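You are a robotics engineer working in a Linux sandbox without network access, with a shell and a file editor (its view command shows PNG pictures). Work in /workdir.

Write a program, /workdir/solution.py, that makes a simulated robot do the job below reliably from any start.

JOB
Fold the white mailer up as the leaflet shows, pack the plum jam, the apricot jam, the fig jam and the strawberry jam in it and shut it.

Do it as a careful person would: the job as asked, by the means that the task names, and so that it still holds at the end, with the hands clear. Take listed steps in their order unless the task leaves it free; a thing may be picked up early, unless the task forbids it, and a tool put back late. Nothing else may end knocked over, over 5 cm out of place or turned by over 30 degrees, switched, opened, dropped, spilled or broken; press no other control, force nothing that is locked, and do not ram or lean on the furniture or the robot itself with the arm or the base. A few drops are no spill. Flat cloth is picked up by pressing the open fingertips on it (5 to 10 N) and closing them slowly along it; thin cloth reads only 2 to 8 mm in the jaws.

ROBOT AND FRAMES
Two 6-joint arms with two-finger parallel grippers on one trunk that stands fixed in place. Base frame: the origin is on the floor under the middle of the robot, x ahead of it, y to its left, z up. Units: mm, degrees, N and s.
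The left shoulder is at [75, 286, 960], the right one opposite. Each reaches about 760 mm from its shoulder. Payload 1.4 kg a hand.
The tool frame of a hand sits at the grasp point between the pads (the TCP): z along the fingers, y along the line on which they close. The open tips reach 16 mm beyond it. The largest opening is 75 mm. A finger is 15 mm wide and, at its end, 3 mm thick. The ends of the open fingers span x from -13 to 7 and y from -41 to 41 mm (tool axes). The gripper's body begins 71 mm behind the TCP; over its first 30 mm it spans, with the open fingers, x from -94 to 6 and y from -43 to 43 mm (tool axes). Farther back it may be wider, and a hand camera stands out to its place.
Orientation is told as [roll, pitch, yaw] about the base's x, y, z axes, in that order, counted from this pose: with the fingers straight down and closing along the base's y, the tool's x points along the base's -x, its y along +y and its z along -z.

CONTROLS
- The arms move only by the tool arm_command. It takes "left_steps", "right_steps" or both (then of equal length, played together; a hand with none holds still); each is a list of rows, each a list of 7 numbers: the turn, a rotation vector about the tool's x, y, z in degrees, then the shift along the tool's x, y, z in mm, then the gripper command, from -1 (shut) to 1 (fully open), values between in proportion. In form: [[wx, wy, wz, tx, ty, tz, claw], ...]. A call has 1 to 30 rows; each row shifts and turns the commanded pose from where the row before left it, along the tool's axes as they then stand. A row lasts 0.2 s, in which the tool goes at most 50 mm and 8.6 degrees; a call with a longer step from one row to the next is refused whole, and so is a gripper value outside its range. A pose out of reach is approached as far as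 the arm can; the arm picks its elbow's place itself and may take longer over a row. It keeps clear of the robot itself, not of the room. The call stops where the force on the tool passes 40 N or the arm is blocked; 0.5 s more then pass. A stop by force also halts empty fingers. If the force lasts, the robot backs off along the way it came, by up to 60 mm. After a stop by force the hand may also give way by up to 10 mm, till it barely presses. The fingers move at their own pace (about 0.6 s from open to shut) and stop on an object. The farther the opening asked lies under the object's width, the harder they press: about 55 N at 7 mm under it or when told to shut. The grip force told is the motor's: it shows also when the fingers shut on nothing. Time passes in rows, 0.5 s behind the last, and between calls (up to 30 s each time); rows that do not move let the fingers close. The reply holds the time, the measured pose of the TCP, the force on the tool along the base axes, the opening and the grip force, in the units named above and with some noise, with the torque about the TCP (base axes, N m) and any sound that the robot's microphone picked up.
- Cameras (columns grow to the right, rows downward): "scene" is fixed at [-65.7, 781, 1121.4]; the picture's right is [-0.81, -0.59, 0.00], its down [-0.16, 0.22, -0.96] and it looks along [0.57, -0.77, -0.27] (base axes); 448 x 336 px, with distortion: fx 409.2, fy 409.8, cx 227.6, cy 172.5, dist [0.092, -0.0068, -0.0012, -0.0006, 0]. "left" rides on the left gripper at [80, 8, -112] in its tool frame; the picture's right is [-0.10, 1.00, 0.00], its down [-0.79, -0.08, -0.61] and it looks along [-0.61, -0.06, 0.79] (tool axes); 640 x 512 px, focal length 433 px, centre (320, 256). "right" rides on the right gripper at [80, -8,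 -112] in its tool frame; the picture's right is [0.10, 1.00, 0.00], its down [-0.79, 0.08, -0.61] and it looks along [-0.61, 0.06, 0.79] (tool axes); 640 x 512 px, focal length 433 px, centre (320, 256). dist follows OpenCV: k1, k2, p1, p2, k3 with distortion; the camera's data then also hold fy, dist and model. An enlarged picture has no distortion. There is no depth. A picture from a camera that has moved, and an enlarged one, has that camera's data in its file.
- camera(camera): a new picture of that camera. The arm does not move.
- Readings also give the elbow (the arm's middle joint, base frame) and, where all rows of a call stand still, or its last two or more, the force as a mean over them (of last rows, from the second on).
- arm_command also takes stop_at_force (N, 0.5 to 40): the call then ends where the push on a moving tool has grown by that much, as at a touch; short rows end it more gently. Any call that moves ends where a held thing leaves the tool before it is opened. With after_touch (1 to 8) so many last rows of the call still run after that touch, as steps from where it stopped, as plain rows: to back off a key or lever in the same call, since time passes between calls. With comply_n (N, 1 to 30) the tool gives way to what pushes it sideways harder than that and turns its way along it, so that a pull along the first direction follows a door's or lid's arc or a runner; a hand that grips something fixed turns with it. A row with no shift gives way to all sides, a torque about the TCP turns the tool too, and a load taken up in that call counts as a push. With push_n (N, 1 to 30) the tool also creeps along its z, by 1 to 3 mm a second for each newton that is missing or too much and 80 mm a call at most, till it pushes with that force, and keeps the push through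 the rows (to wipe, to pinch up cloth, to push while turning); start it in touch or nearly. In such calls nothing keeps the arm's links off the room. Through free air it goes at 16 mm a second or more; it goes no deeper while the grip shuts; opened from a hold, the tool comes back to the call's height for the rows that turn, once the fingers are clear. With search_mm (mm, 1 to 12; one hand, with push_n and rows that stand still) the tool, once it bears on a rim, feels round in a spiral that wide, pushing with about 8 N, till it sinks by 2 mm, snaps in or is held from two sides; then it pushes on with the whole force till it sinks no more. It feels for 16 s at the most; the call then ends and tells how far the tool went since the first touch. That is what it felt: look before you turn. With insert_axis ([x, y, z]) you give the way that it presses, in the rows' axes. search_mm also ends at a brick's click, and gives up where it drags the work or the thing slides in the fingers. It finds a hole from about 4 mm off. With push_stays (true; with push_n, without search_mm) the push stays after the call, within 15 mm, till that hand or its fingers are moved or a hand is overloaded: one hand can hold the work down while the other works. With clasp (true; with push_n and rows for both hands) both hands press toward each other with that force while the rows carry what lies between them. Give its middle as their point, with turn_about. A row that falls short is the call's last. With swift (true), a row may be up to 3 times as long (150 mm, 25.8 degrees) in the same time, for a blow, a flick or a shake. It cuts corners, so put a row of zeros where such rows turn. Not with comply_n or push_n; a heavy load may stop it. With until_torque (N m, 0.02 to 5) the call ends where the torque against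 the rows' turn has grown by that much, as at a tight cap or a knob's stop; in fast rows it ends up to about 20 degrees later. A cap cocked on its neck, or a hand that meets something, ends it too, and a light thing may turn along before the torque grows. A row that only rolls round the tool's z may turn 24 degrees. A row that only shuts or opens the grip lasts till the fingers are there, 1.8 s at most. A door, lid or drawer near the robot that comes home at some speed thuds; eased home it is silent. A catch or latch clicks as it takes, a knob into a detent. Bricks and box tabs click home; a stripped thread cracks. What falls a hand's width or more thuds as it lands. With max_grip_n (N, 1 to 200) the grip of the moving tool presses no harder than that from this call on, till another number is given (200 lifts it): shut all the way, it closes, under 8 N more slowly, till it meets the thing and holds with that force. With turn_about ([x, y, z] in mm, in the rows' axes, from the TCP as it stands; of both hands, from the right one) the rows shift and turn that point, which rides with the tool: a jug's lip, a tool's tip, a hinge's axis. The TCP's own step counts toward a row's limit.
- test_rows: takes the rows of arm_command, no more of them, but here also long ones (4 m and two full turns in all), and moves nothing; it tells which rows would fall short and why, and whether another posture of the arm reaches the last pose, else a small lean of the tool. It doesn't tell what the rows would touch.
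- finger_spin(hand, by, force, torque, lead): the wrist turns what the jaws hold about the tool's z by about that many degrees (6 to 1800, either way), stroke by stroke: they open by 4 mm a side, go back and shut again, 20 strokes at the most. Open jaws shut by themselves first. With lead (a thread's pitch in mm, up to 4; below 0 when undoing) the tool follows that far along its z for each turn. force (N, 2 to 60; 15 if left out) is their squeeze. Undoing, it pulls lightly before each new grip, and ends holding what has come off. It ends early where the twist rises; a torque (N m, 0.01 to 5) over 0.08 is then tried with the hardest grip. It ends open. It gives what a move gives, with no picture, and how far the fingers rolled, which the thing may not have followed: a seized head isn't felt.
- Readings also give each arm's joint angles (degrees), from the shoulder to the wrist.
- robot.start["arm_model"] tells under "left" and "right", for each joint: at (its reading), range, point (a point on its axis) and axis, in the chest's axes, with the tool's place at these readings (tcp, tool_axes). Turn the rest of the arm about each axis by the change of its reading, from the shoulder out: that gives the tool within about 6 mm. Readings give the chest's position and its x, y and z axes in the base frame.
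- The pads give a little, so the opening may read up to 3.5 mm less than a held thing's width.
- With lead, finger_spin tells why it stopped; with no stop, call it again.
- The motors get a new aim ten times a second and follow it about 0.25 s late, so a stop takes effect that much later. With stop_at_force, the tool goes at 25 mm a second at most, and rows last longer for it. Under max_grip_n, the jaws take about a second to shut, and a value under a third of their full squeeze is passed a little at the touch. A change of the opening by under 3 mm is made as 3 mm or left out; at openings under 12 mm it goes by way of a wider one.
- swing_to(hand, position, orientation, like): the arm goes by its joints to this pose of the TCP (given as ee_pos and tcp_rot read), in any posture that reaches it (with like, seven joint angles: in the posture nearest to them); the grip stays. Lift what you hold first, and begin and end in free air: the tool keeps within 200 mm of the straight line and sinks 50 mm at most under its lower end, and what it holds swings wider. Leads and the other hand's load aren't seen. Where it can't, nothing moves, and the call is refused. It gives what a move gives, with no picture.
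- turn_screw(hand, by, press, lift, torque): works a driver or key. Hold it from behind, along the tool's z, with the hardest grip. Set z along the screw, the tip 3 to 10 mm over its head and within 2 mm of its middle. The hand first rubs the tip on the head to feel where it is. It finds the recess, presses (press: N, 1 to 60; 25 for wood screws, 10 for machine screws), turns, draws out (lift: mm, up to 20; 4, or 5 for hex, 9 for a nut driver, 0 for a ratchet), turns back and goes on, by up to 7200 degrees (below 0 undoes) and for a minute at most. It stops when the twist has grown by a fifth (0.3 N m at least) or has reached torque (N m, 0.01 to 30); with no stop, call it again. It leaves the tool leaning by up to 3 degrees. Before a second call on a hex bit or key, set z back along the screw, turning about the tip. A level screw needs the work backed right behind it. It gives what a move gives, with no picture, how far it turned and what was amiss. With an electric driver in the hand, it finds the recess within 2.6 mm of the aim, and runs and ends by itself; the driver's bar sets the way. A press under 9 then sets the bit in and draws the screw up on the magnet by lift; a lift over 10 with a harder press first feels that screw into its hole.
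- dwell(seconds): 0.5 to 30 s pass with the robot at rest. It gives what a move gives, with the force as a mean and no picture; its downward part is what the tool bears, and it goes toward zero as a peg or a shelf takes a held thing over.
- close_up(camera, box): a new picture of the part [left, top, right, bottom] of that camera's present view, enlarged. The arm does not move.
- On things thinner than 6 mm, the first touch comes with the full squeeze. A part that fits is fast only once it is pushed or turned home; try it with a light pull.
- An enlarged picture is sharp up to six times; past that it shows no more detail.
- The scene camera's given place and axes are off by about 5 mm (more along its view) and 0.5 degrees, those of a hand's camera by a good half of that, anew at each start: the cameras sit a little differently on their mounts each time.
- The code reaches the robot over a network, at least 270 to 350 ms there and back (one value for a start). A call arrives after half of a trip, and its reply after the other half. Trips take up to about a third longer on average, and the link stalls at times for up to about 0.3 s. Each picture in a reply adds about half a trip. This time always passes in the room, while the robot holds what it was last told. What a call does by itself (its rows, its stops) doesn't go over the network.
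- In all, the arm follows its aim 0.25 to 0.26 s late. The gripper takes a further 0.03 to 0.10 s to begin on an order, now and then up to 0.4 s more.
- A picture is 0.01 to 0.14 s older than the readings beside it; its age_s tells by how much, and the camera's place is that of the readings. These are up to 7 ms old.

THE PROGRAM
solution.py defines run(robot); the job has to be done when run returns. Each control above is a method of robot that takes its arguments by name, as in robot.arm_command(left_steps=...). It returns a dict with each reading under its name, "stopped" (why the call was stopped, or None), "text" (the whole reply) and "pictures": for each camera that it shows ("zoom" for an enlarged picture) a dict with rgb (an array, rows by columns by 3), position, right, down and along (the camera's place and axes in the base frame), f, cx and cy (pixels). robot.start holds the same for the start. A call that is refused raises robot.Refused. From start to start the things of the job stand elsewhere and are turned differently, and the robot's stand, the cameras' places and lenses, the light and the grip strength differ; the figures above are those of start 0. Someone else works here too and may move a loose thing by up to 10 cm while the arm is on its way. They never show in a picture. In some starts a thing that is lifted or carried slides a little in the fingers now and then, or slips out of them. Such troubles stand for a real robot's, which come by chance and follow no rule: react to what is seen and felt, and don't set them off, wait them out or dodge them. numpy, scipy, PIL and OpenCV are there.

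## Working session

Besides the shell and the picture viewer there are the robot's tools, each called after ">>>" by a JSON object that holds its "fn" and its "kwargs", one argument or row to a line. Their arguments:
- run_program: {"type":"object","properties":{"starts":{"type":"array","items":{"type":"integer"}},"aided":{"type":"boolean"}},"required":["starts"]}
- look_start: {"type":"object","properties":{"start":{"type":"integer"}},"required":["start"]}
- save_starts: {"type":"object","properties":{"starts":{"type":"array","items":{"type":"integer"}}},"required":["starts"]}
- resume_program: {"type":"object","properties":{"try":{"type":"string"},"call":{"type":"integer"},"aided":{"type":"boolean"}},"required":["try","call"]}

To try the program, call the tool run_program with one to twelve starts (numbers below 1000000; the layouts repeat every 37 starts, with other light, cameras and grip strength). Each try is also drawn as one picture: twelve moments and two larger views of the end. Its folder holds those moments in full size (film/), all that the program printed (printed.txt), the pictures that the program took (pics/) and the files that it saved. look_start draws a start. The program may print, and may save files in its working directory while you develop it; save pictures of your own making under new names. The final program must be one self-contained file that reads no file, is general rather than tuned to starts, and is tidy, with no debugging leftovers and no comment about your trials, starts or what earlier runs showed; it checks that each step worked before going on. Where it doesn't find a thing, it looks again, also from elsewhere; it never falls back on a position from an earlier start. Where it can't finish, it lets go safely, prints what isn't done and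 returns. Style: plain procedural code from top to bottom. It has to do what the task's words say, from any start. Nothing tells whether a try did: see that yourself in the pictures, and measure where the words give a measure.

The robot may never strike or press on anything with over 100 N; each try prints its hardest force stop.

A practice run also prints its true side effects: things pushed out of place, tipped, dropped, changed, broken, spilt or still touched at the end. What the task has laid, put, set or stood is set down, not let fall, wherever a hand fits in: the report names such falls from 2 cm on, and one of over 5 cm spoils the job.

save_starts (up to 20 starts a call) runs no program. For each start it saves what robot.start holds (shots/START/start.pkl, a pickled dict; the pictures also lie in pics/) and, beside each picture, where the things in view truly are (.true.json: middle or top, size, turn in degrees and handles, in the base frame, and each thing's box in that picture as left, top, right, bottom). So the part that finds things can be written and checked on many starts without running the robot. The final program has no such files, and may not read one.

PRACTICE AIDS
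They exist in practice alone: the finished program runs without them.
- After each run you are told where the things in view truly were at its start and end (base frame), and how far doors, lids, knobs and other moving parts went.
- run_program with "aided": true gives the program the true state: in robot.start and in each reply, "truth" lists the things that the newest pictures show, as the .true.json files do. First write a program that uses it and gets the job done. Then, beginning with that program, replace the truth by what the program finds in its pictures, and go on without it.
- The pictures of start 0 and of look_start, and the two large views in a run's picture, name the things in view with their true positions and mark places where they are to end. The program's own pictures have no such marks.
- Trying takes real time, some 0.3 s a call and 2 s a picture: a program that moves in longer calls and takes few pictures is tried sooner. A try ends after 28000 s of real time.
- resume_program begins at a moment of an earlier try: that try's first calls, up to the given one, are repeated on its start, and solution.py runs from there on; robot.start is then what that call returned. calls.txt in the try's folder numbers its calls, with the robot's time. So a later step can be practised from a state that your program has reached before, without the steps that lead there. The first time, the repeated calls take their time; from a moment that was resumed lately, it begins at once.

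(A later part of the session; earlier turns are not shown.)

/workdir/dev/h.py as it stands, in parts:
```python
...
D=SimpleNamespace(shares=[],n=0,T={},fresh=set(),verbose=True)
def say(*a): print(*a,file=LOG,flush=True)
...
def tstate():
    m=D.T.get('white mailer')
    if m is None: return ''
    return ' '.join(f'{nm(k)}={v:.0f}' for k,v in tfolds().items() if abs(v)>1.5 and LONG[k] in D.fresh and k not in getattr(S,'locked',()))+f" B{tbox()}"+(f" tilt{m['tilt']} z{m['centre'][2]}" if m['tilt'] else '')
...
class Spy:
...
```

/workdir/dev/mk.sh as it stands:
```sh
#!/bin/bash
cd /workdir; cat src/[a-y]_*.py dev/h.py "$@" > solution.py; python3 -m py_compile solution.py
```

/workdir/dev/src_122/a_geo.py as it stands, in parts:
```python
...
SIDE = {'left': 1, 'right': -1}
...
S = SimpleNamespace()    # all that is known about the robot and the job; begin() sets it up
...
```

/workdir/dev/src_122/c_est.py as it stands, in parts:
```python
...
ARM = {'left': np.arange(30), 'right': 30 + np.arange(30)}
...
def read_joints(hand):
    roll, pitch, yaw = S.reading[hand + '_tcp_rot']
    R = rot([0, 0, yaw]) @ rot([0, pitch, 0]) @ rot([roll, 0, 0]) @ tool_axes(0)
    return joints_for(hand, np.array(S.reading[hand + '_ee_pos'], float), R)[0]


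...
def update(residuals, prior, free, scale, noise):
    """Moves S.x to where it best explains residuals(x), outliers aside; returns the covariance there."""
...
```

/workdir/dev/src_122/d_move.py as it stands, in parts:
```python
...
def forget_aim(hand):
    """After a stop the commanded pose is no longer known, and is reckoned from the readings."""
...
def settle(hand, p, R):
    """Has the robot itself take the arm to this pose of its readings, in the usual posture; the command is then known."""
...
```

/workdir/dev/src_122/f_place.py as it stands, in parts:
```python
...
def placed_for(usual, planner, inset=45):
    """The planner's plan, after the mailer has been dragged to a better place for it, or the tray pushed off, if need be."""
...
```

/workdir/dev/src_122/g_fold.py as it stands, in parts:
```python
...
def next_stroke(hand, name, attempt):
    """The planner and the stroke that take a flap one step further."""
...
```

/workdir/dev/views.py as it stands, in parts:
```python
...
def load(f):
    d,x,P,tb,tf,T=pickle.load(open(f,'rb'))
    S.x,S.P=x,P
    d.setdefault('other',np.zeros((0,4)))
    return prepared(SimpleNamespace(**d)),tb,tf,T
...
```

```bash
cd /workdir && grep -v "^  \. \|click" /tmp/replay/log.txt | cut -c1-170 | sed -n '/ tuck /,$p' | head -50; grep -c camera runs/122_start293/calls.txt; ls runs/122_start293/pics/*.png | grep -v "/000_" | wc -l; paste <(grep camera runs/122_start293/calls.txt | cut -d' ' -f1) <(ls runs/122_start293/pics/*.png | grep -v "/000_" | xargs -n1 basename) | tail -42 | head -14 | tr '\n' ' '; cat dev/r.py dev/j.py
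```

```text
== 177 t0 lift_flap l 14 [-1, 0] tuck 0 [357. 186.  62.]
  pic 215_left.json off plan 3 
  fit 179 l [0.74]  moved [1. 3. 2.]
  pic 223_left.json off plan 6 
  fit 186 l [0.83]  moved [11. -2.  1.] tuck=27~1/nan?
== 186 t0 fold_flap l 14 [-1, 0] tuck [355. 176.  62.]
  pic 225_left.json off plan 2 
  fit 188 l [0.82]  moved [0. 1. 0.]
  pic 231_left.json off plan 4 
  fit 193 l [0.88]  moved [-1.  1.  1.] tuck=73~1/nan?
== 193 t0 raise_front_wall 0 [351. 178.  61.]
== 193 t0 lift_flap l 14 [1, 0] front 0 [351. 178.  61.]
  pic 233_left.json off plan 5 
  fit 195 l [0.83]  moved [ 6.  1. -1.]
  pic 240_left.json off plan 8 
  fit 202 l [0.9]  moved [-12.  -0.  -0.] front=6~2/nan?
== 202 t0 lift_flap l 14 [1, 0] front 1 [352. 183.  62.]
  pic 242_left.json off plan 6 
  fit 204 l [0.96]  moved [-0.  0. -0.]
  pic 248_left.json off plan 7 
  fit 211 l [0.91]  moved [-15.   3.  -0.] front=6~2/nan?
== 211 t0 lift_flap l 14 [1, 0] front 2 [358. 195.  63.]
  pic 250_left.json off plan 6 
  fit 213 l [0.96]  moved [-1. -0. -0.]
  pic 259_left.json off plan 18 
  fit 220 l [0.91]  moved [-9.  3.  0.] front=8~2/nan?
== 220 t0 lift_flap l 14 [1, 0] front 3 [363. 202.  63.]
  pic 261_left.json off plan 5 
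  fit 222 l [0.93]  moved [-1.  0. -0.]
  pic 267_left.json off plan 9 
  fit 229 l [0.91]  moved [-9.  0. -0.] front=7~2/nan?
== 229 t0 lift_flap l 14 [1, 0] front 4 [366. 210.  64.]
  pic 270_left.json off plan 7 
  fit 231 l [0.95]  moved [-0.  0. -0.]
  pic 276_left.json off plan 10 
  fit 238 l [0.91]  moved [-9.  1. -0.] front=6~2/nan?
== 238 t0 lift_flap l 14 [1, 0] front 5 [370. 217.  64.]
  pic 278_left.json off plan 6 
  fit 240 l [0.96]  moved [-0.  0. -0.]
  pic 285_left.json off plan 7 
  fit 247 l [0.88]  moved [-10.   1.  -0.] front=6~2/nan?
== 247 t0 lift_flap l 14 [1, 0] front 6 [373. 225.  65.]
  pic 287_left.json off plan 7 
  fit 249 l [0.92]  moved [-0. -0.  0.]
  pic 293_left.json off plan 7 
  fit 256 l [0.9]  moved [-11.   1.   0.] front=6~2/nan?
== 256 t0 lift_flap l 14 [1, 0] front 7 [377. 234.  66.]
  pic 295_left.json off plan 7 
  fit 258 l [0.96]  moved [-0. -0.  0.]
  pic 302_left.json off plan 9 
90
90
153	186_left.png 160	194_left.png 162	196_left.png 169	204_left.png 171	206_left.png 177	213_left.png 179	215_left.png 186	223_left.png 188	225_left.png 193	231_left.png 195	233_left.png 201	240_left.png 203	242_left.png 209	248_left.png 
import glob as _g
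def auto_resume(robot):
    for f in sorted(_g.glob('/workdir/runs/*/cp_*.pkl'),reverse=True):
        if not f.split('/')[3][:3] in BATCHES: continue
        n=int(f.split('cp_')[1][:-4]) if f.split('cp_')[1][:-4].isdigit() else -1
        a,b=pickle.load(open(f,'rb')); r=a['reading']
        if abs(r.get('clock',0)-robot.start['clock'])<3 and all(np.allclose(r[h+'_ee_pos'],robot.start[h+'_ee_pos'],atol=1.0) for h in SIDE):
            vars(S).update(a); vars(D).update(b); S.robot=Spy(robot); say('resumed',f); return
    raise SystemExit('no checkpoint')
def run(robot):
    auto_resume(robot)
    try: job()
    except Exception: say('   !! ERROR',traceback.format_exc()[-600:])
    say('== end',D.n,S.reading.get('clock'),tstate())
BATCHES=['120']
def job():
    D.zlog=130
    for wait in (20,0,20):
        P, start = plan_lid().point, 90 + fold('lid')
        approach('left', lambda: behind_lid(P)[0])
        move('left', [P(170, 85, -8, 4), P(175, 92, -8, 6)], 8, 2)
        move('left', [P(181, 95, -8, 12)], 8, 3)
        if wait: take_reading(S.robot.dwell(seconds=wait))
        move('left', [P(180, 95, -8, 0, 10), P(180, 95, -8, 0, 70), P(180, 95, 0, 0, 115)], 12, 2)
        for k in range(3):
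            look('left'); say('after',wait,S.reading['clock'],tfolds()['lid'],tfolds()['tuck']); take_reading(S.robot.dwell(seconds=10))
```

```bash
cd /workdir && cat src/c_est.py
```

```text
# ---------------------------------------------------------------- what is known, and how well
# One vector S.x with its covariance S.P holds, for each arm, how the true joints differ from their readings and
# how the camera sits; then the mailer's place on the table and the angle of each crease.

OFFSET, FLEX, SLACK, LAG, PLAY, MOUNT = (np.arange(a, b) for a, b in ((0, 6), (6, 10), (10, 12), (12, 18), (18, 24), (24, 30)))
ARM = {'left': np.arange(30), 'right': 30 + np.arange(30)}
BOX = 60 + np.arange(3)
FOLD = {name: 63 + k for k, name in enumerate(CREASES)}
PLAY_SPREAD = 0.22
ARM_SPREAD = np.r_[[1.5, 2, 2, 2, 2, 2], [0.15, 0.3, 0.6, 0.6], [0.4, 0.4], [0.25] + [0.1] * 5, [PLAY_SPREAD] * 6,
                   [2.5, 2, 3, 0.3, 0.3, 0.3]]


def begin_estimate():
    S.x = np.zeros(63 + len(CREASES))
    S.x[BOX] = 420, 200, 0
    S.P = np.diag(np.r_[ARM_SPREAD, ARM_SPREAD, [200, 200, 90], np.zeros(len(CREASES))] ** 2)


def expect(index, value, spread):
    """Replaces what was known about these numbers."""
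    S.x[index] = value
    S.P[index, :] = 0
    S.P[:, index] = 0
    S.P[index, index] = np.square(spread)


def doubt(index, spread):
    S.P[index, index] += np.square(spread)


def folds(x):
    return {name: x[k] for name, k in FOLD.items()}


def fold(name):
    return S.x[FOLD[name]]


def spread(name):
    return np.sqrt(S.P[FOLD[name], FOLD[name]])


def box_frame(x):
    return np.array([*x[BOX[:2]], TABLE]), rot(x[BOX[2]] * UP)


def world(point):
    origin, A = box_frame(S.x)
    return origin + np.asarray(point, float) @ A.T


def joint_error(x, hand, load, way):
    """True minus read joint angles, under these gravity torques and after moving this way."""
    a = x[ARM[hand]]
    return (a[OFFSET] + a[PLAY] + a[LAG] * way + np.r_[0, a[FLEX], 0] * load
            + np.r_[0, 0, 0, a[SLACK], 0] * np.tanh(load / 0.1))


def read_joints(hand):
    roll, pitch, yaw = S.reading[hand + '_tcp_rot']
    R = rot([0, 0, yaw]) @ rot([0, pitch, 0]) @ rot([roll, 0, 0]) @ tool_axes(0)
    return joints_for(hand, np.array(S.reading[hand + '_ee_pos'], float), R)[0]


def true_pose(hand):
    q = read_joints(hand)
    return chain(hand, q + joint_error(S.x, hand, gravity(hand, q), S.way[hand]))[:2]


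def fingertips(hand):
    p, R = true_pose(hand)
    return p + TIP * R[:, 2]


def gap(hand):
    return S.reading[hand + '_finger_gap']


def update(residuals, prior, free, scale, noise):
    """Moves S.x to where it best explains residuals(x), outliers aside; returns the covariance there."""
    mean, P = prior
    free = free[np.diag(P)[free] > 1e-8]
    for _ in range(2):
        r = residuals(S.x)
        J = np.zeros((len(r), len(mean)))
        for k in free:
            x = S.x.copy()
            x[k] += 0.01
            J[:, k] = (residuals(x) - r) / 0.01
        weighted = J.T / (noise ** 2 * (1 + (r / scale) ** 2))
        posterior = np.linalg.solve(np.eye(len(mean)) + P @ weighted @ J, P)
        S.x = mean + posterior @ weighted @ (J @ (S.x - mean) - r)
    return (posterior + posterior.T) / 2


# ---------------------------------------------------------------- pictures

FINGER = np.array([(x, y, z) for z, back, thick in ((16, -4, 3), (-11, -23, 7), (-37, -42, 18), (-51, -58, 25), (-62, -75, 25))
                   for x in (back, 6) for y in (0, thick)], float)


def camera_mount(x, hand):
    """The camera's place and its right, down and along axes in the tool's frame."""
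    s = SIDE[hand]
    along = np.array([-0.6095, -0.0597 * s, 0.7906])
    right = np.array([-0.0975 * s, 0.9952, 0.0])
    a = x[ARM[hand]][MOUNT]
    return a[:3] + [80, 7.85 * s, -111.45], rot(a[3:]) @ np.column_stack([right, np.cross(along, right), along])


def camera_pose(x, view):
    p, R = chain(view.hand, view.q + joint_error(x, view.hand, view.load, view.way))[:2]
    place, axes = camera_mount(x, view.hand)
    return p + R @ place, R @ axes


def project(view, camera, points):
    local = (points - camera[0]) @ camera[1]
    return view.centre + view.f * local[..., :2] / np.maximum(local[..., 2:], 1.0)


def rays(view, camera, pixels):
    flat = (pixels - view.centre) / view.f
    return np.concatenate([flat, np.ones_like(flat[..., :1])], axis=-1) @ camera[1].T


def sample(image, pixels):
    """The image's values at these pixels, zero beyond its border."""
    pixels = np.float32(pixels)
    if not len(pixels):
        return np.zeros(pixels.shape[:-1] + image.shape[2:])
    values = cv2.remap(image, pixels.reshape(len(pixels), -1, 2), None, cv2.INTER_LINEAR)
    return values.reshape(pixels.shape[:-1] + image.shape[2:])


def make_view(hand, picture):
    """A hand camera's picture with the state of the arms."""
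    q, other = read_joints(hand), OTHER[hand]
    return prepared(SimpleNamespace(hand=hand, q=q, load=gravity(hand, q), way=S.way[hand].copy(), gap=gap(hand),
                                    rgb=picture['rgb'], f=picture['f'], centre=np.array([picture['cx'], picture['cy']]) - 0.5,
                                    other=bulk(other, *true_pose(other), gap(other))))


def prepared(view):
    """Adds to a view where neither hand hides anything, and its log brightness and warmth."""
    view.clear = np.ones(view.rgb.shape[:2], np.float32)
    view.clear[385:] = 0
    for s in (1, -1):
        finger = project(view, camera_mount(S.x, view.hand), (FINGER + [0, view.gap / 2, 0]) * [1, s, 1])
        for k in range(0, len(FINGER) - 4, 4):
            cv2.fillConvexPoly(view.clear, cv2.convexHull(np.int32(finger[k:k + 8])), 0)
    camera = camera_pose(S.x, view)
    for ball, pixel in zip(view.other, project(view, camera, view.other[:, :3])):
        depth = (ball[:3] - camera[0]) @ camera[1][:, 2]
        if depth > 40:
            cv2.circle(view.clear, np.int32(pixel).tolist(), int((ball[3] + 4) * view.f / depth), 0, -1)
    view.clear = cv2.erode(view.clear, np.ones((15, 15)), borderValue=0)
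    logs = np.log(cv2.GaussianBlur(view.rgb.astype(np.float32), (0, 0), 0.7) + 12)
    bright = logs.mean(axis=2)
    view.tones = np.dstack([bright - np.percentile(bright[:385], 92), logs[..., 0] - logs[..., 2]])
    return view


def look(hand):
    return make_view(hand, S.robot.camera(camera=hand)['pictures'][hand])


def fit_fingertips(views):
    """Finds how the camera sits on its gripper from where the open fingertips show in these views."""
    view = views[0]
    grey = np.percentile([v.rgb.mean(axis=2) for v in views], 70, axis=0).astype(np.float32)
    tips = np.array([[5.7, s * (view.gap / 2 + 2), 15.6] for s in (1, -1)])
    seen = []
    for u, v in np.int32(project(view, camera_mount(S.x, view.hand), tips)) - 25:
        patch = cv2.resize(grey[v:v + 60, u:u + 50], None, fx=4, fy=4)
        dark = patch < (np.percentile(patch[-30:], 10) + np.median(patch[:40])) / 2
        labels = cv2.connectedComponents(np.uint8(dark))[1]
        rows, columns = np.nonzero(labels == np.bincount(labels[-8:][dark[-8:]], minlength=1).argmax())
        seen.append([u + columns[rows < rows.min() + 10].mean() / 4 - 0.4, v + rows.min() / 4 - 0.5])
    S.P = update(lambda x: (project(view, camera_mount(x, view.hand), tips) - seen).ravel(),
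                 (S.x, S.P), ARM[view.hand][MOUNT], 25, 1.0)


def panel_poses(x):
    origin, A = box_frame(x)
    frames = panel_frames(folds(x))
    return np.array([A @ frames[name][0] for name in PANELS]), np.array([origin + A @ frames[name][1] for name in PANELS])


def on_panels(poses, panel, points):
    return np.einsum('nij,nj->ni', poses[0][panel], points) + poses[1][panel]


def first_panel(poses, eye, directions):
    """For each ray the number of the panel that it meets first, or -1, and how far along the ray that is."""
    starts = np.einsum('kj,kji->ki', eye - poses[1], poses[0])[:, None]
    along = directions @ poses[0]
    depth = -starts[..., 2] / np.where(np.abs(along[..., 2]) < 1e-9, 1e-9, along[..., 2])
    cell = np.int32(np.clip((starts[..., :2] + depth[..., None] * along[..., :2] + [130.25, 230.25]) * 2, 0, [859, 919]))
    depth[(RASTER[cell[..., 1], cell[..., 0]] != np.arange(len(PANELS))[:, None]) | (depth < 0)] = np.inf
    return np.where(np.isfinite(depth.min(axis=0)), depth.argmin(axis=0), -1), depth.min(axis=0)


def outline(x, view, whole=False):
    """The places where the view should show white card end, at the table or at a brown cut edge.

    Each has its panel, its point there, its pixel and the picture's direction away from the white.
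    With whole, those that the gripper hides or that lie beyond the picture are kept.
    """
    camera, poses = camera_pose(x, view), panel_poses(x)
    panel, cut = EDGES[:, 0].astype(int), EDGES[:, 5] > 0
    facing = np.sign(np.sum((camera[0] - poses[1]) * poses[0][:, :, 2], axis=1))
    near = np.c_[EDGES[:, 1:3], facing[panel] * CARD / 2]
    far, outward = near * [1, 1, -1], np.c_[EDGES[:, 3:5], np.zeros(len(EDGES))]

    def pixels(points):
        return project(view, camera, on_panels(poses, panel, points))

    def first(at):
        return first_panel(poses, camera[0], rays(view, camera, at))

    at, behind = pixels(near), pixels(far)
    normal = (pixels(near + np.cross(outward, UP)) - at)[:, ::-1] * [1, -1]
    normal /= np.linalg.norm(normal, axis=1, keepdims=True) + 1e-9
    normal *= np.sign(np.sum(normal * (pixels(near + outward) - at), axis=1, keepdims=True))
    stripe = cut & (np.sum((behind - at) * normal, axis=1) > 1.5)
    depth = (on_panels(poses, panel, near) - camera[0]) @ camera[1][:, 2]
    middle = (at + behind) / 2
    shown = (depth > 30) & (first(middle)[1] > depth - 1.5)
    inside = first(middle - 4 * normal)[0]
    outside, outside_depth = first(np.where(stripe[:, None], behind, middle) + 4 * normal)
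    own = shown & (inside == panel) & (stripe & (outside_depth > depth - 6) | (outside < 0))
    beyond = shown & stripe & (outside >= 0) & (outside_depth > depth + 6)
    panel, points = np.r_[panel[own], panel[beyond]], np.r_[near[own], far[beyond]]
    at, normal = np.r_[at[own], behind[beyond]], np.r_[normal[own], -normal[beyond]]
    use = whole | (sample(view.clear, at) > 0.99)
    return SimpleNamespace(panel=panel[use], points=points[use], at=at[use], normal=normal[use])


def contrast(view, at, normal):
    """How much the picture turns from white to brown or dark across these places; 1 is a clear edge."""
    (bright, warm), (bright_out, warm_out) = (np.moveaxis(sample(view.tones, at + d * normal), -1, 0) for d in (-1.5, 1.5))
    white = (np.clip((0.55 - np.minimum(warm, sample(view.tones, at - 3.5 * normal)[..., 1])) / 0.2, 0, 1)
             * np.clip((bright + 1.3) / 0.4, 0, 1))
    return white * np.maximum((warm_out - warm) / 0.25 + np.clip(bright - bright_out - 0.1, 0, 0.5), 0)


def contrast_along(view, edges, steps):
    normal = edges.normal[:, None]
    return contrast(view, edges.at[:, None] + steps[:, None] * normal, normal)


def support(x, view):
    """How well the view bears this state out: outline that shows counts for it, outline that does not against it."""
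    edges = outline(x, view)
    if not len(edges.at):
        return 0.0
    steps = np.arange(-3.0, 3.1)
    return np.sum((np.minimum(contrast_along(view, edges, steps), 1) * (1 - 0.1 * np.abs(steps))).max(axis=1) - 0.35)


def search_pose(view, span, turn):
    """The mailer's pose, within span and turn of the estimate, whose outline the view shows best."""
    camera, edges = camera_pose(S.x, view), outline(S.x, view, whole=True)
    origin = box_frame(S.x)[0]
    points = on_panels(panel_poses(S.x), edges.panel, edges.points) - origin
    bins = np.degrees(np.arctan2(edges.normal[:, 1], edges.normal[:, 0]))
    pixels = np.dstack(np.meshgrid(np.arange(0.0, 640), np.arange(0.0, 386)))
    maps = [np.minimum(contrast(view, pixels, heading(a)[:2]), 1) * view.clear[:386] for a in range(0, 360, 30)]
    best = np.zeros(3)
    for cell, spans, turns in ((span / 9, span, turn), (span / 30, span / 6, min(span / 15, turn))):
        blur = int(cell * view.f / np.linalg.norm(origin - camera[0])) // 2 * 2 + 3
        wide = np.pad([(cv2.blur(cv2.dilate(m, np.ones((blur, blur))), (blur, blur)) - 0.35) * view.clear[:386] for m in maps],
                      ((0, 0), (1, 1), (1, 1)))
        shifts = best[:2] + np.reshape(np.meshgrid(*[np.arange(-spans, spans + 0.01, cell)] * 2), (2, -1)).T
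        results = []
        for angle in best[2] + np.linspace(-turns, turns, 2 * int(turns / cell * 2.5) + 1):
            at = project(view, camera, origin + points @ rot(angle * UP).T + np.c_[shifts, np.zeros(len(shifts))][:, None])
            at = np.int32(np.clip(at + 1.5, 0, [641, 387]))
            scores = wide[np.int32(np.round((bins - angle) / 30)) % 12, at[..., 1], at[..., 0]].sum(axis=1)
            scores -= 6 * (np.sum(shifts ** 2, axis=1) / span ** 2 + (angle / turn) ** 2)
            results.append((scores.max(), *shifts[scores.argmax()], angle))
        best = np.array(max(results)[1:])
    return S.x[BOX] + best


def search_fold(view, k, mean, spread):
    """The angle of one crease that the view bears out best."""
    def score(angle):
        x = S.x.copy()
        x[k] = angle
        return support(x, view) - ((angle - mean) / spread) ** 2

    angles = mean + np.linspace(-3 * spread, 3 * spread, 2 * int(1.2 * spread) + 1)
    return max(np.unique(np.clip(angles, -85, 92 if k == FOLD['lid'] else 115)), key=score)


def match_edges(view, reach):
    """Finds the mailer's outline within reach pixels of where it should be."""
    edges = outline(S.x, view)
    edges.tried = edges.panel
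    if len(edges.at) < 15:
        return None
    steps = np.arange(-reach - 0.5, reach + 0.51, 0.5)
    line = contrast_along(view, edges, steps)
    k, rows = (np.minimum(line, 1.5) + 0.1 * line - 0.3 * np.abs(steps) / reach)[:, 1:-1].argmax(axis=1) + 1, np.arange(len(line))
    before, peak, after = line[rows, k - 1], line[rows, k], line[rows, k + 1]
    offset = steps[k] + 0.25 * np.clip((before - after) / np.minimum(before - 2 * peak + after, -1e-6), -2, 2)
    edges.at += offset[:, None] * edges.normal
    for name in ('panel', 'points', 'at', 'normal'):
        setattr(edges, name, getattr(edges, name)[peak > 0.35])
    return edges if len(edges.at) >= 12 else None


def edge_residuals(x, view, edges):
    at = project(view, camera_pose(x, view), on_panels(panel_poses(x), edges.panel, edges.points))
    return np.sum((at - edges.at) * edges.normal, axis=1)


def jump_to(view, pose, free):
    """Moves the estimate till the view shows the mailer as at this pose; returns the prior that goes with that.

    Where the errors of the arm cannot explain so long a jump, the mailer has been moved.
    """
    corners = np.array([[u, v, z] for u in (-80, 120) for v in (-120, 120) for z in (0.0, 60.0)])

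    def corner_places(x):
        (origin, A), (eye, axes) = box_frame(x), camera_pose(x, view)
        return ((origin + corners @ A.T - eye) @ axes).ravel()

    mean, P = S.x, S.P.copy()
    found = mean.copy()
    found[BOX] = pose
    for moved in (False, True):
        S.x = found
        P[BOX, BOX] += moved * np.square([60.0, 60.0, 15.0])
        update(lambda x: corner_places(x) - corner_places(found), (mean, P), free, 1e3, 2.0)
        jump = (S.x - mean)[free]
        if jump @ np.linalg.pinv(P[np.ix_(free, free)]) @ jump < 25:
            break
    return mean, P


def fit_view(view, span=20.0, turn=6.0):
    """Refines the estimate by one view, searching within span and turn of it.

    Returns the share of the outline in view that fits. A crease that was in doubt stays so unless its panel fits.
    """
    free = np.r_[ARM[view.hand], BOX, list(FOLD.values())]
    unsure = [name for name in CREASES if spread(name) > 3]
    rough = bool(np.diag(S.P)[ARM[view.hand][OFFSET]][3:].sum() > 9)
    mean, P = prior = jump_to(view, search_pose(view, span, turn), free)
    for reach in (30, 24, 18, 14) * rough + (10, 6, 3):
        edges = match_edges(view, reach)
        if edges is None:
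            return 0.0
        S.P = update(lambda x: edge_residuals(x, view, edges), prior, free, max(reach / 3, 1.2), max(reach / 2, 2.5))
        for k in [FOLD[name] for name in unsure if reach == 10]:
            S.x[k] = search_fold(view, k, mean[k], np.sqrt(P[k, k]))
    fitting = edges.panel[np.abs(edge_residuals(S.x, view, edges)) < 2]
    for name in unsure:
        k = FOLD[name]
        if np.isin(fitting, family(name)).sum() < max(5, 0.4 * np.isin(edges.tried, family(name)).sum()):
            expect(k, mean[k], np.sqrt(P[k, k]))
    return len(fitting) / max(len(edges.tried), 40)


def best_fit(view, searches):
    """Fits a view by one (start, span, turn) after another till it fits well, and tells whether it does.

    The wider a search is, the better its fit has to be to count.
    """
    x, P = S.x, S.P
    best = (0.4, x, P)
    for start, span, turn in searches:
        S.x, S.P = x.copy(), P.copy()
        S.x[BOX] = start
        share = fit_view(view, span, turn)
        if share > best[0] + 0.17 * (span > 20):
            best = (share, S.x, S.P)
        if best[0] > 0.6:
            break
    S.x, S.P = best[1:]
    return S.x is not x
```

```bash
cd /workdir && mkdir -p dev/cp && cp /tmp/replay/cp_193.pkl dev/cp/s293_193.pkl && cat > dev/j3.py <<'EOF'
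def load_state(robot,f):
    a,b=pickle.load(open(f,'rb')); vars(S).update(a); vars(D).update(b); S.robot=Spy(robot); S.reading=robot.start
    D.scene={k:v for k,v in pickle.load(open('/workdir/dev/cp/scene293.pkl','rb')).items()} if 0 else None
    for h in SIDE: S.joints[h]=read_joints(h); forget_aim(h)
def run(robot):
    load_state(robot,'/workdir/dev/cp/s293_193.pkl')
    try: job()
    except Exception: say('   !! ERROR',traceback.format_exc()[-600:])
    say('== end',D.n,S.reading.get('clock'),tstate())
def job():
    for h in SIDE: settle(h,*S.command[h])
    say('arm',S.x[ARM['left']])
    for k in range(3):
        planner, work = next_stroke('left', 'front', k)
        work(placed_for((360,185,62), planner))
EOF
dev/mk.sh dev/j3.py; grep -h -A9 "lift_flap.* front" runs/120_start28[0-3]/log.txt | cut -c1-150
```

```text
== 201 t559 lift_flap l 13 [1, 0] front 0 [387. 169.  63.]
  . 202  l [-93. -31.  67.] F [-1. -3. -1.] g 75.0 0 iR=22 B[372. 163.  64.]
  fit 203 l [0.93]  moved [ 4.  1. -1.] off [12.  3. -0.]
  . 204  l [-93. -32.   2.] F [ 1. -3. 11.] g 74.8 0 iR=22 B[372. 163.  64.]
  . 205  l [-85. -32.  -0.] F [-3. -2.  6.] g 68.9 1 iR=22 B[372. 164.  64.]
  . 206  l [-79. -32.  -0.] F [-3. -2.  4.] g 68.9 1 iR=22 B[374. 169.  64.]
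  . 207  l [-83. -31.  -3.] F [ 1. -0. 16.] g 68.7 0 iR=22 B[374. 169.  64.]
  . 208  l [-80. -32.   5.] F [-2. -1. 14.] g 66.5 6 front=14 iR=22 B[375. 170.  64.]
  . 209  l [-52. -35.   0.] F [-3.  2.  6.] g 0.0 28 iR=22 B[375. 168.  64.]
  . 211  l [-91. -29.  72.] F [-0. -2. -1.] g 74.8 0 iR=21 B[377. 173.  64.]
--
== 212 t590 lift_flap l 14 [1, 0] front 1 [388. 174.  64.]
  . 213  l [-94. -32.  69.] F [1. 3. 0.] g 74.8 0 iR=21 B[377. 173.  64.]
  fit 214 l [0.99]  moved [ 0. -0.  0.] off [10.  1. -0.]
  . 215  l [-94. -32.   2.] F [0. 0. 8.] g 74.6 0 iR=21 B[377. 173.  64.]
  . 216  l [-87. -32.  -1.] F [-3. -1.  6.] g 68.9 1 iR=21 B[377. 173.  64.]
  . 217  l [-80. -32.  -0.] F [-1. -2.  3.] g 68.9 1 iR=21 B[379. 177.  65.]
  . 218  l [-83. -31.  -2.] F [ 3. -0. 20.] g 68.2 0 iR=21 B[379. 178.  65.]
  . 219  l [-84. -32.   5.] F [-1.  1. 16.] g 57.5 6 front=13 iR=21 B[379. 178.  65.]
  . 220  l [-62. -34.   1.] F [-3.  2.  6.] g 0.7 0 iR=21 B[379. 175.  65.]
  . 222  l [-101.  -28.   72.] F [ 0.  0. -1.] g 74.8 0 iR=21 B[380. 178.  65.]
--
== 223 t617 lift_flap l 14 [1, 0] front 2 [391. 179.  64.]
  . 224  l [-95. -31.  69.] F [1. 2. 0.] g 74.8 0 iR=21 B[380. 178.  65.]
  fit 225 l [0.99]  moved [-1. -0. -0.] off [11.  2. -1.]
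  . 226  l [-94. -31.   1.] F [0. 0. 8.] g 74.6 0 iR=21 B[380. 178.  65.]
  . 227  l [-86. -31.  -1.] F [-3. -2.  7.] g 68.9 1 iR=21 B[380. 178.  65.]
  . 228  l [-81. -32.  -1.] F [-2. -2.  6.] g 68.9 1 iR=21 B[382. 181.  65.]
  . 229  l [-85. -31.  -4.] F [ 3. -1. 20.] g 68.3 0 iR=21 B[382. 182.  65.]
  . 230  l [-83. -32.   4.] F [-2.  1. 16.] g 64.3 7 front=14 iR=21 B[382. 182.  65.]
  . 231  l [-55. -36.  -0.] F [-2.  2.  5.] g 0.0 17 iR=21 B[383. 178.  65.]
  . 233  l [-95. -32.  73.] F [-0.  0. -1.] g 75.0 0 iR=21 B[384. 183.  65.]
--
== 234 t644 lift_flap l 14 [1, 0] front 3 [395. 185.  65.]
  . 235  l [-94. -32.  68.] F [-0.  1.  1.] g 75.0 0 iR=21 B[384. 183.  65.]
  fit 236 l [0.99]  moved [ 0.  0. -0.] off [11.  2. -1.]
  . 237  l [-94. -31.   1.] F [-1. -2. 10.] g 75.0 0 iR=21 B[384. 183.  65.]
  . 238  l [-85. -32.  -0.] F [-3. -1.  7.] g 69.0 2 iR=21 B[384. 183.  65.]
  . 239  l [-79. -33.  -1.] F [-2.  0.  4.] g 69.0 0 iR=21 B[386. 188.  65.]
  . 240  l [-82. -31.  -3.] F [ 6. -1. 25.] g 68.3 0 iR=21 B[387. 188.  65.]
  . 241  l [-85. -32.   4.] F [-2. -1. 17.] g 54.6 13 front=12 iR=21 B[387. 189.  65.]
  . 242  l [-63. -34.  -0.] F [-1.  2.  8.] g 0.0 46 iR=21 B[386. 185.  65.]
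  . 244  l [-102.  -28.   72.] F [ 1.  1. -1.] g 75.0 0 iR=21 B[387. 187.  66.]
--
== 245 t671 lift_flap l 14 [1, 0] front 4 [398. 188.  65.]
  . 246  l [-94. -33.  69.] F [ 1.  3. -1.] g 75.0 0 iR=21 B[387. 187.  66.]
  fit 247 l [0.99]  moved [-1.  0. -0.] off [11.  2. -1.]
  . 248  l [-94. -31.   1.] F [ 1. -2. 11.] g 74.8 0 iR=21 B[387. 187.  66.]
  . 249  l [-86. -31.  -1.] F [-3. -1.  5.] g 68.9 1 iR=21 B[387. 187.  66.]
  . 250  l [-81. -32.  -1.] F [-3. -2.  5.] g 68.9 1 iR=21 B[389. 191.  66.]
  . 251  l [-82. -31.  -3.] F [-2. -0. 15.] g 68.7 0 iR=21 B[389. 192.  66.]
  . 252  l [-80. -31.   6.] F [-2.  2. 13.] g 67.2 9 front=15 iR=21 B[389. 192.  66.]
  . 253  l [-53. -34.   1.] F [-1.  1.  5.] g 0.0 11 front=4 iR=21 B[389. 190.  66.]
  . 255  l [-93. -33.  71.] F [-0. -1.  1.] g 74.8 0 front=4 iR=21 B[389. 192.  66.]
--
== 256 t698 lift_flap l 14 [1, 0] front 5 [400. 193.  65.]
  . 257  l [-95. -32.  69.] F [1. 2. 0.] g 74.8 0 front=4 iR=21 B[389. 192.  66.]
  fit 258 l [0.98]  moved [-0. -1.  0.] off [10.  1. -1.]
  . 259  l [-95. -31.   1.] F [1. 2. 8.] g 74.6 0 front=4 iR=21 B[389. 192.  66.]
  . 260  l [-87. -32.  -1.] F [-3. -1.  7.] g 68.9 1 front=4 iR=21 B[389. 192.  66.]
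  . 261  l [-81. -32.  -1.] F [-2. -2.  7.] g 68.9 0 front=4 iR=21 B[390. 195.  66.]
  . 262  l [-84. -31.  -3.] F [ 2. -2. 21.] g 68.3 0 front=4 iR=21 B[390. 195.  66.]
  . 263  l [-82. -31.   4.] F [2. 0. 9.] g 52.5 0 front=5 iR=21 B[391. 196.  66.]
  . 264  l [-92. -32.  71.] F [-1. -1. -1.] g 75.0 0 front=5 iR=21 B[391. 194.  66.]
  fit 265 l [0.99]  moved [-4.  3. -0.] off [11.  2. -0.] front=10~2/5
== 265 t719 lift_flap l 14 [1, 0] front 6 [402. 196.  66.]
  . 266  l [-96. -31.  68.] F [ 1.  2. -0.] g 75.0 0 front=5 iR=21 B[391. 194.  66.]
  fit 267 l [0.99]  moved [-0.  0. -0.] off [10.  2. -0.]
  . 268  l [-95. -32.   1.] F [-1.  2.  9.] g 75.0 0 front=5 iR=21 B[391. 194.  66.]
  . 269  l [-88. -32.  -1.] F [-3. -1.  7.] g 69.0 1 front=5 iR=21 B[391. 194.  66.]
  . 270  l [-81. -32.  -1.] F [-3. -1.  4.] g 69.0 0 front=5 iR=21 B[392. 196.  67.]
  . 271  l [-84. -32.  -3.] F [ 5. -0. 21.] g 68.3 0 front=5 iR=21 B[392. 197.  67.]
  . 272  l [-85. -32.   4.] F [-1. -1. 14.] g 59.7 6 front=18 iR=21 B[393. 197.  67.]
  . 273  l [-72. -31.  21.] F [ 1. -0. 21.] g 59.0 10 front=61 iR=21 B[393. 197.  67.]
  . 274  l [-101.  -32.   72.] F [ 0.  0. -1.] g 75.0 0 front=28 iR=21 B[393. 197.  67.]
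--
== 155 t444 lift_flap l 11 [1, 0] front 0 [382. 178.  62.]
  . 156  l [-94. -28.  67.] F [-1. -1. -1.] g 74.9 0 iR=21 B[377. 171.  62.]
  fit 157 l [0.92]  moved [ 5.  0. -1.] off [ 2.  4. -0.]
  . 158  l [-94. -29.   1.] F [1. 0. 5.] g 74.9 0 iR=21 B[377. 171.  62.]
  . 159  l [-85. -29.   0.] F [-3. -2.  5.] g 69.0 0 iR=21 B[377. 171.  62.]
  . 160  l [-87. -28.  -3.] F [ 0. -1. 16.] g 68.6 0 iR=21 B[377. 172.  62.]
  . 161  l [-86. -29.   5.] F [-2. -1. 13.] g 67.0 7 front=15 iR=21 B[377. 172.  62.]
  . 162  l [-57. -33.   1.] F [-2.  1.  6.] g 0.0 7 iR=21 B[378. 169.  62.]
  . 164  l [-97. -29.  72.] F [-0. -1.  0.] g 74.9 0 iR=21 B[377. 173.  62.]
  fit 165 l [0.96]  moved [-2. -1.  0.] off [ 3.  4. -0.] front=5~2/0
--
== 172 t491 lift_flap l 14 [1, 0] front 1 [386. 186.  62.]
  . 173  l [-93. -29.  69.] F [0. 2. 0.] g 74.9 0 iR=21 B[383. 181.  62.]
  fit 174 l [0.98]  moved [ 1.  1. -1.] off [ 3.  4. -0.]
  . 175  l [-93. -27.   1.] F [1. 1. 6.] g 74.9 0 iR=21 B[383. 181.  62.]
  . 176  l [-85. -28.  -1.] F [-2.  1.  3.] g 69.0 1 iR=21 B[384. 182.  62.]
  . 177  l [-88. -28.  -2.] F [ 4. -2. 19.] g 68.3 0 iR=21 B[384. 183.  62.]
  . 178  l [-88. -28.   4.] F [-2. -2. 12.] g 59.7 11 front=13 iR=21 B[385. 183.  62.]
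  . 179  l [-74. -28.  22.] F [ 0.  1. 19.] g 59.1 8 front=56 iR=21 B[385. 183.  62.]
  . 180  l [-103.  -30.   75.] F [ 1.  2. -0.] g 74.9 0 front=24 iR=21 B[385. 183.  62.]
  fit 181 l [0.99]  moved [-0.  1. -1.] off [1. 2. 1.] front=28~1/24
--
== 166 t468 lift_flap l 14 [1, 0] front 0 [353. 175.  62.]
  . 167  l [-96. -30.  69.] F [-0. -3. -1.] g 74.8 0 iR=21 B[366. 165.  62.]
  fit 168 l [0.9]  moved [ 6.  1. -1.] off [-16.   6.   0.]
  . 169  l [-94. -30.   2.] F [-1. -2.  7.] g 74.8 0 iR=21 B[366. 165.  62.]
  . 170  l [-83. -30.   1.] F [-2. -3.  3.] g 68.8 1 iR=21 B[367. 167.  62.]
  . 171  l [-86. -30.  -2.] F [ 1. -2. 13.] g 68.4 0 iR=21 B[367. 168.  62.]
  . 172  l [-84. -30.   6.] F [-2. -2.  9.] g 63.6 5 front=14 iR=21 B[367. 168.  62.]
  . 173  l [-56. -35.   1.] F [-2.  1.  5.] g 0.0 9 iR=21 B[369. 167.  62.]
  . 175  l [-98. -26.  74.] F [ 0.  1. -0.] g 74.8 0 iR=21 B[370. 170.  62.]
  fit 176 l [0.99]  moved [-6. -0.  0.] off [-17.   6.   0.] front=5~2/0
== 176 t498 lift_flap l 14 [1, 0] front 1 [353. 176.  62.]
  . 177  l [-95. -27.  70.] F [ 1.  3. -1.] g 74.8 0 iR=21 B[370. 170.  62.]
  fit 178 l [0.99]  moved [ 0. -0. -0.] off [-18.   6.   0.]
  . 179  l [-94. -28.   2.] F [0. 2. 7.] g 74.4 0 iR=21 B[370. 170.  62.]
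  . 180  l [-85. -29.   1.] F [-3. -2.  6.] g 68.8 1 iR=21 B[370. 170.  62.]
  . 181  l [-89. -28.  -2.] F [ 3. -1. 18.] g 68.0 0 iR=21 B[370. 170.  62.]
  . 182  l [-89. -29.   5.] F [-2. -2. 10.] g 59.6 19 front=12 iR=21 B[370. 170.  62.]
  . 183  l [-75. -28.  23.] F [-0.  1. 20.] g 59.2 9 front=55 iR=21 B[370. 170.  62.]
  . 184  l [-103.  -27.   73.] F [ 1.  2. -0.] g 74.8 0 front=24 iR=21 B[370. 171.  62.]
  fit 185 l [1.0]  moved [ 1.  1. -1.] off [-18.   4.   0.] front=28~1/24
--
== 143 t410 lift_flap l 14 [1, 0] front 0 [359. 186.  61.]
  . 144  l [-92. -30.  63.] F [ 0. -2.  0.] g 75.0 0 iR=20 B[369. 172.  59.]
  fit 146 l [0.82]  moved [ 5.  3. -2.] off [-12.  10.   2.]
  . 147  l [-92. -28.   4.] F [ 1. -2. 14.] g 74.8 0 iR=20 B[369. 172.  59.]
  . 148  l [-87. -28.   2.] F [-4. -1.  7.] g 68.9 1 iR=20 B[369. 172.  59.]
  . 149  l [-83. -28.   1.] F [-3.  1.  6.] g 68.9 2 iR=20 B[369. 173.  59.]
  . 150  l [-86. -28.  -1.] F [ 1.  2. 18.] g 68.5 0 iR=20 B[370. 173.  59.]
  . 151  l [-83. -28.   7.] F [-2. -0. 15.] g 66.6 7 iR=20 front=14 B[370. 173.  59.]
  . 152  l [-54. -33.   2.] F [-2.  2.  5.] g 0.0 3 iR=20 B[372. 173.  59.]
  . 154  l [-93. -30.  72.] F [ 0. -1. -1.] g 75.0 0 iR=20 B[371. 176.  59.]
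--
== 155 t443 lift_flap l 14 [1, 0] front 1 [359. 186.  61.]
  . 156  l [-93. -29.  69.] F [1. 1. 1.] g 75.0 0 iR=20 B[371. 176.  59.]
  fit 157 l [0.95]  moved [ 1. -1.  0.] off [-12.  10.   2.]
  . 158  l [-93. -29.   3.] F [ 0. -1. 12.] g 74.8 0 iR=20 B[371. 176.  59.]
  . 159  l [-87. -29.   1.] F [-4.  2.  7.] g 66.8 2 iR=20 B[371. 176.  59.]
  . 160  l [-84. -29.   1.] F [-5. -1.  8.] g 66.8 1 iR=20 B[372. 177.  59.]
  . 161  l [-88. -29.  -1.] F [ 5. -1. 23.] g 65.9 0 iR=20 B[372. 177.  59.]
  . 162  l [-87. -29.   6.] F [-2. -1. 14.] g 59.8 19 iR=20 front=13 B[372. 177.  59.]
  . 163  l [-73. -28.  24.] F [-2.  1. 17.] g 59.2 9 iR=20 front=56 B[372. 177.  59.]
  . 164  l [-99. -29.  73.] F [ 1. -2. -0.] g 75.0 0 iR=20 front=26 B[373. 177.  59.]
```

>>> {"fn": "resume_program", "kwargs": {
  "try": "122_start293",
  "call": 193,
  "aided": true
}}

```text
start 293: the program ran to its end; ended at 609 s after 29 calls; force stops 0; side effects: none; picture: runs/123_start293/film.png
truly, at the start (base frame, mm): white mailer middle [392.0, 271.0, 771.0], turned -66.0 degrees; plum jam middle [596.0, -119.0, 799.0], turned 125.0 degrees; white mailer inside top [395.0, 273.0, 773.0], turned -66.0 degrees; apricot jam middle [565.0, -46.0, 799.0], turned 101.0 degrees; fig jam middle [492.0, -77.0, 799.0], turned 125.0 degrees; strawberry jam middle [523.0, -150.0, 799.0], turned 101.0 degrees; white mailer front wall middle [310.0, 236.0, 771.0], turned to 0.0 degrees (shut 90.0, open 0.0); white mailer right front ear middle [355.0, 135.0, 771.0], turned to -0.0 degrees (shut 90.0, open 0.0); white mailer right outer wall middle [440.0, 161.0, 771.0], turned to -0.0 degrees (shut 90.0, open 0.0); white mailer right wall top middle [454.0, 129.0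, 771.0], turned to -0.0 degrees (shut 90.0, open 0.0); white mailer left front ear middle [267.0, 337.0, 771.0], turned to -0.0 degrees (shut 90.0, open 0.0); white mailer right inner wall middle [467.0, 97.0, 771.0], turned to -0.0 degrees (shut 90.0, open 0.0); white mailer back wall middle [474.0, 306.0, 771.0], turned to -0.0 degrees (shut 90.0, open 0.0); white mailer left outer wall middle [344.0, 381.0, 771.0], turned to -0.0 degrees (shut 90.0, open 0.0); white mailer right back ear middle [516.0, 205.0, 771.0], turned to -0.0 degrees (shut 90.0, open 0.0); white mailer left wall top middle [330.0, 413.0, 771.0], turned to 0.0 degrees (shut 90.0, open 0.0)
truly, at the end (base frame, mm): white mailer middle [342.0, 190.0, 772.0], turned -27.0 degrees; plum jam middle [598.0, -123.0, 799.0], turned 128.0 degrees; white mailer inside top [344.0, 194.0, 773.0], turned -27.0 degrees; apricot jam middle [564.0, -50.0, 799.0], turned 103.0 degrees; fig jam middle [492.0, -85.0, 799.0], turned 127.0 degrees; strawberry jam middle [526.0, -157.0, 799.0], turned 103.0 degrees; white mailer front wall middle [312.0, 131.0, 801.0], turned to 73.0 degrees (shut 90.0, open 0.0); white mailer right front ear middle [411.0, 81.0, 800.0], turned to -0.8 degrees (shut 90.0, open 0.0); white mailer left front ear middle [214.0, 180.0, 800.0], turned to -0.8 degrees (shut 90.0, open 0.0); white mailer right outer wall middle [450.0, 136.0, 772.0], turned to 0.0 degrees (shut 90.0, open 0.0); white mailer right wall top middle [481.0, 120.0, 772.0], turned to -0.2 degrees (shut 90.0, open 0.0); white mailer left outer wall middle [235.0, 244.0, 772.0], turned to -0.1 degrees (shut 90.0, open 0.0); white mailer right inner wall middle [508.0, 107.0, 787.0], turned to 29.7 degrees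 (shut 90.0, open 0.0); white mailer back wall middle [383.0, 270.0, 772.0], turned to -0.1 degrees (shut 90.0, open 0.0); white mailer right back ear middle [481.0, 219.0, 772.0], turned to 0.4 degrees (shut 90.0, open 0.0); white mailer left wall top middle [204.0, 260.0, 771.0], turned to -0.0 degrees (shut 90.0, open 0.0)
truly, parts that move: white mailer front wall turns from 90 (shut) to 0 (open) degrees: 0 at the start, 0 to 136.2 on the way, 73 at the end; white mailer right front ear turns from 90 (shut) to 0 (open) degrees: -0 at the start, -4.3 to 0.9 on the way, -0.8 at the end; white mailer right outer wall turns from 90 (shut) to 0 (open) degrees: -0 at the start, -1.5 to 0.6 on the way, 0 at the end; white mailer right wall top turns from 90 (shut) to 0 (open) degrees: -0 at the start, -4.2 to 1 on the way, -0.2 at the end; white mailer left front ear turns from 90 (shut) to 0 (open) degrees: -0 at the start, -4.3 to 1 on the way, -0.8 at the end; white mailer right inner wall turns from 90 (shut) to 0 (open) degrees: -0 at the start, -0 to 62.4 on the way, 29.7 at the end; white mailer back wall turns from 90 (shut) to 0 (open) degrees: -0 at the start, -0.2 to 0.5 on the way, -0.1 at the end; white mailer left outer wall turns from 90 (shut) to 0 (open) degrees: -0 at the start, -1.6 to 0.7 on the way, -0.1 at the end
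```

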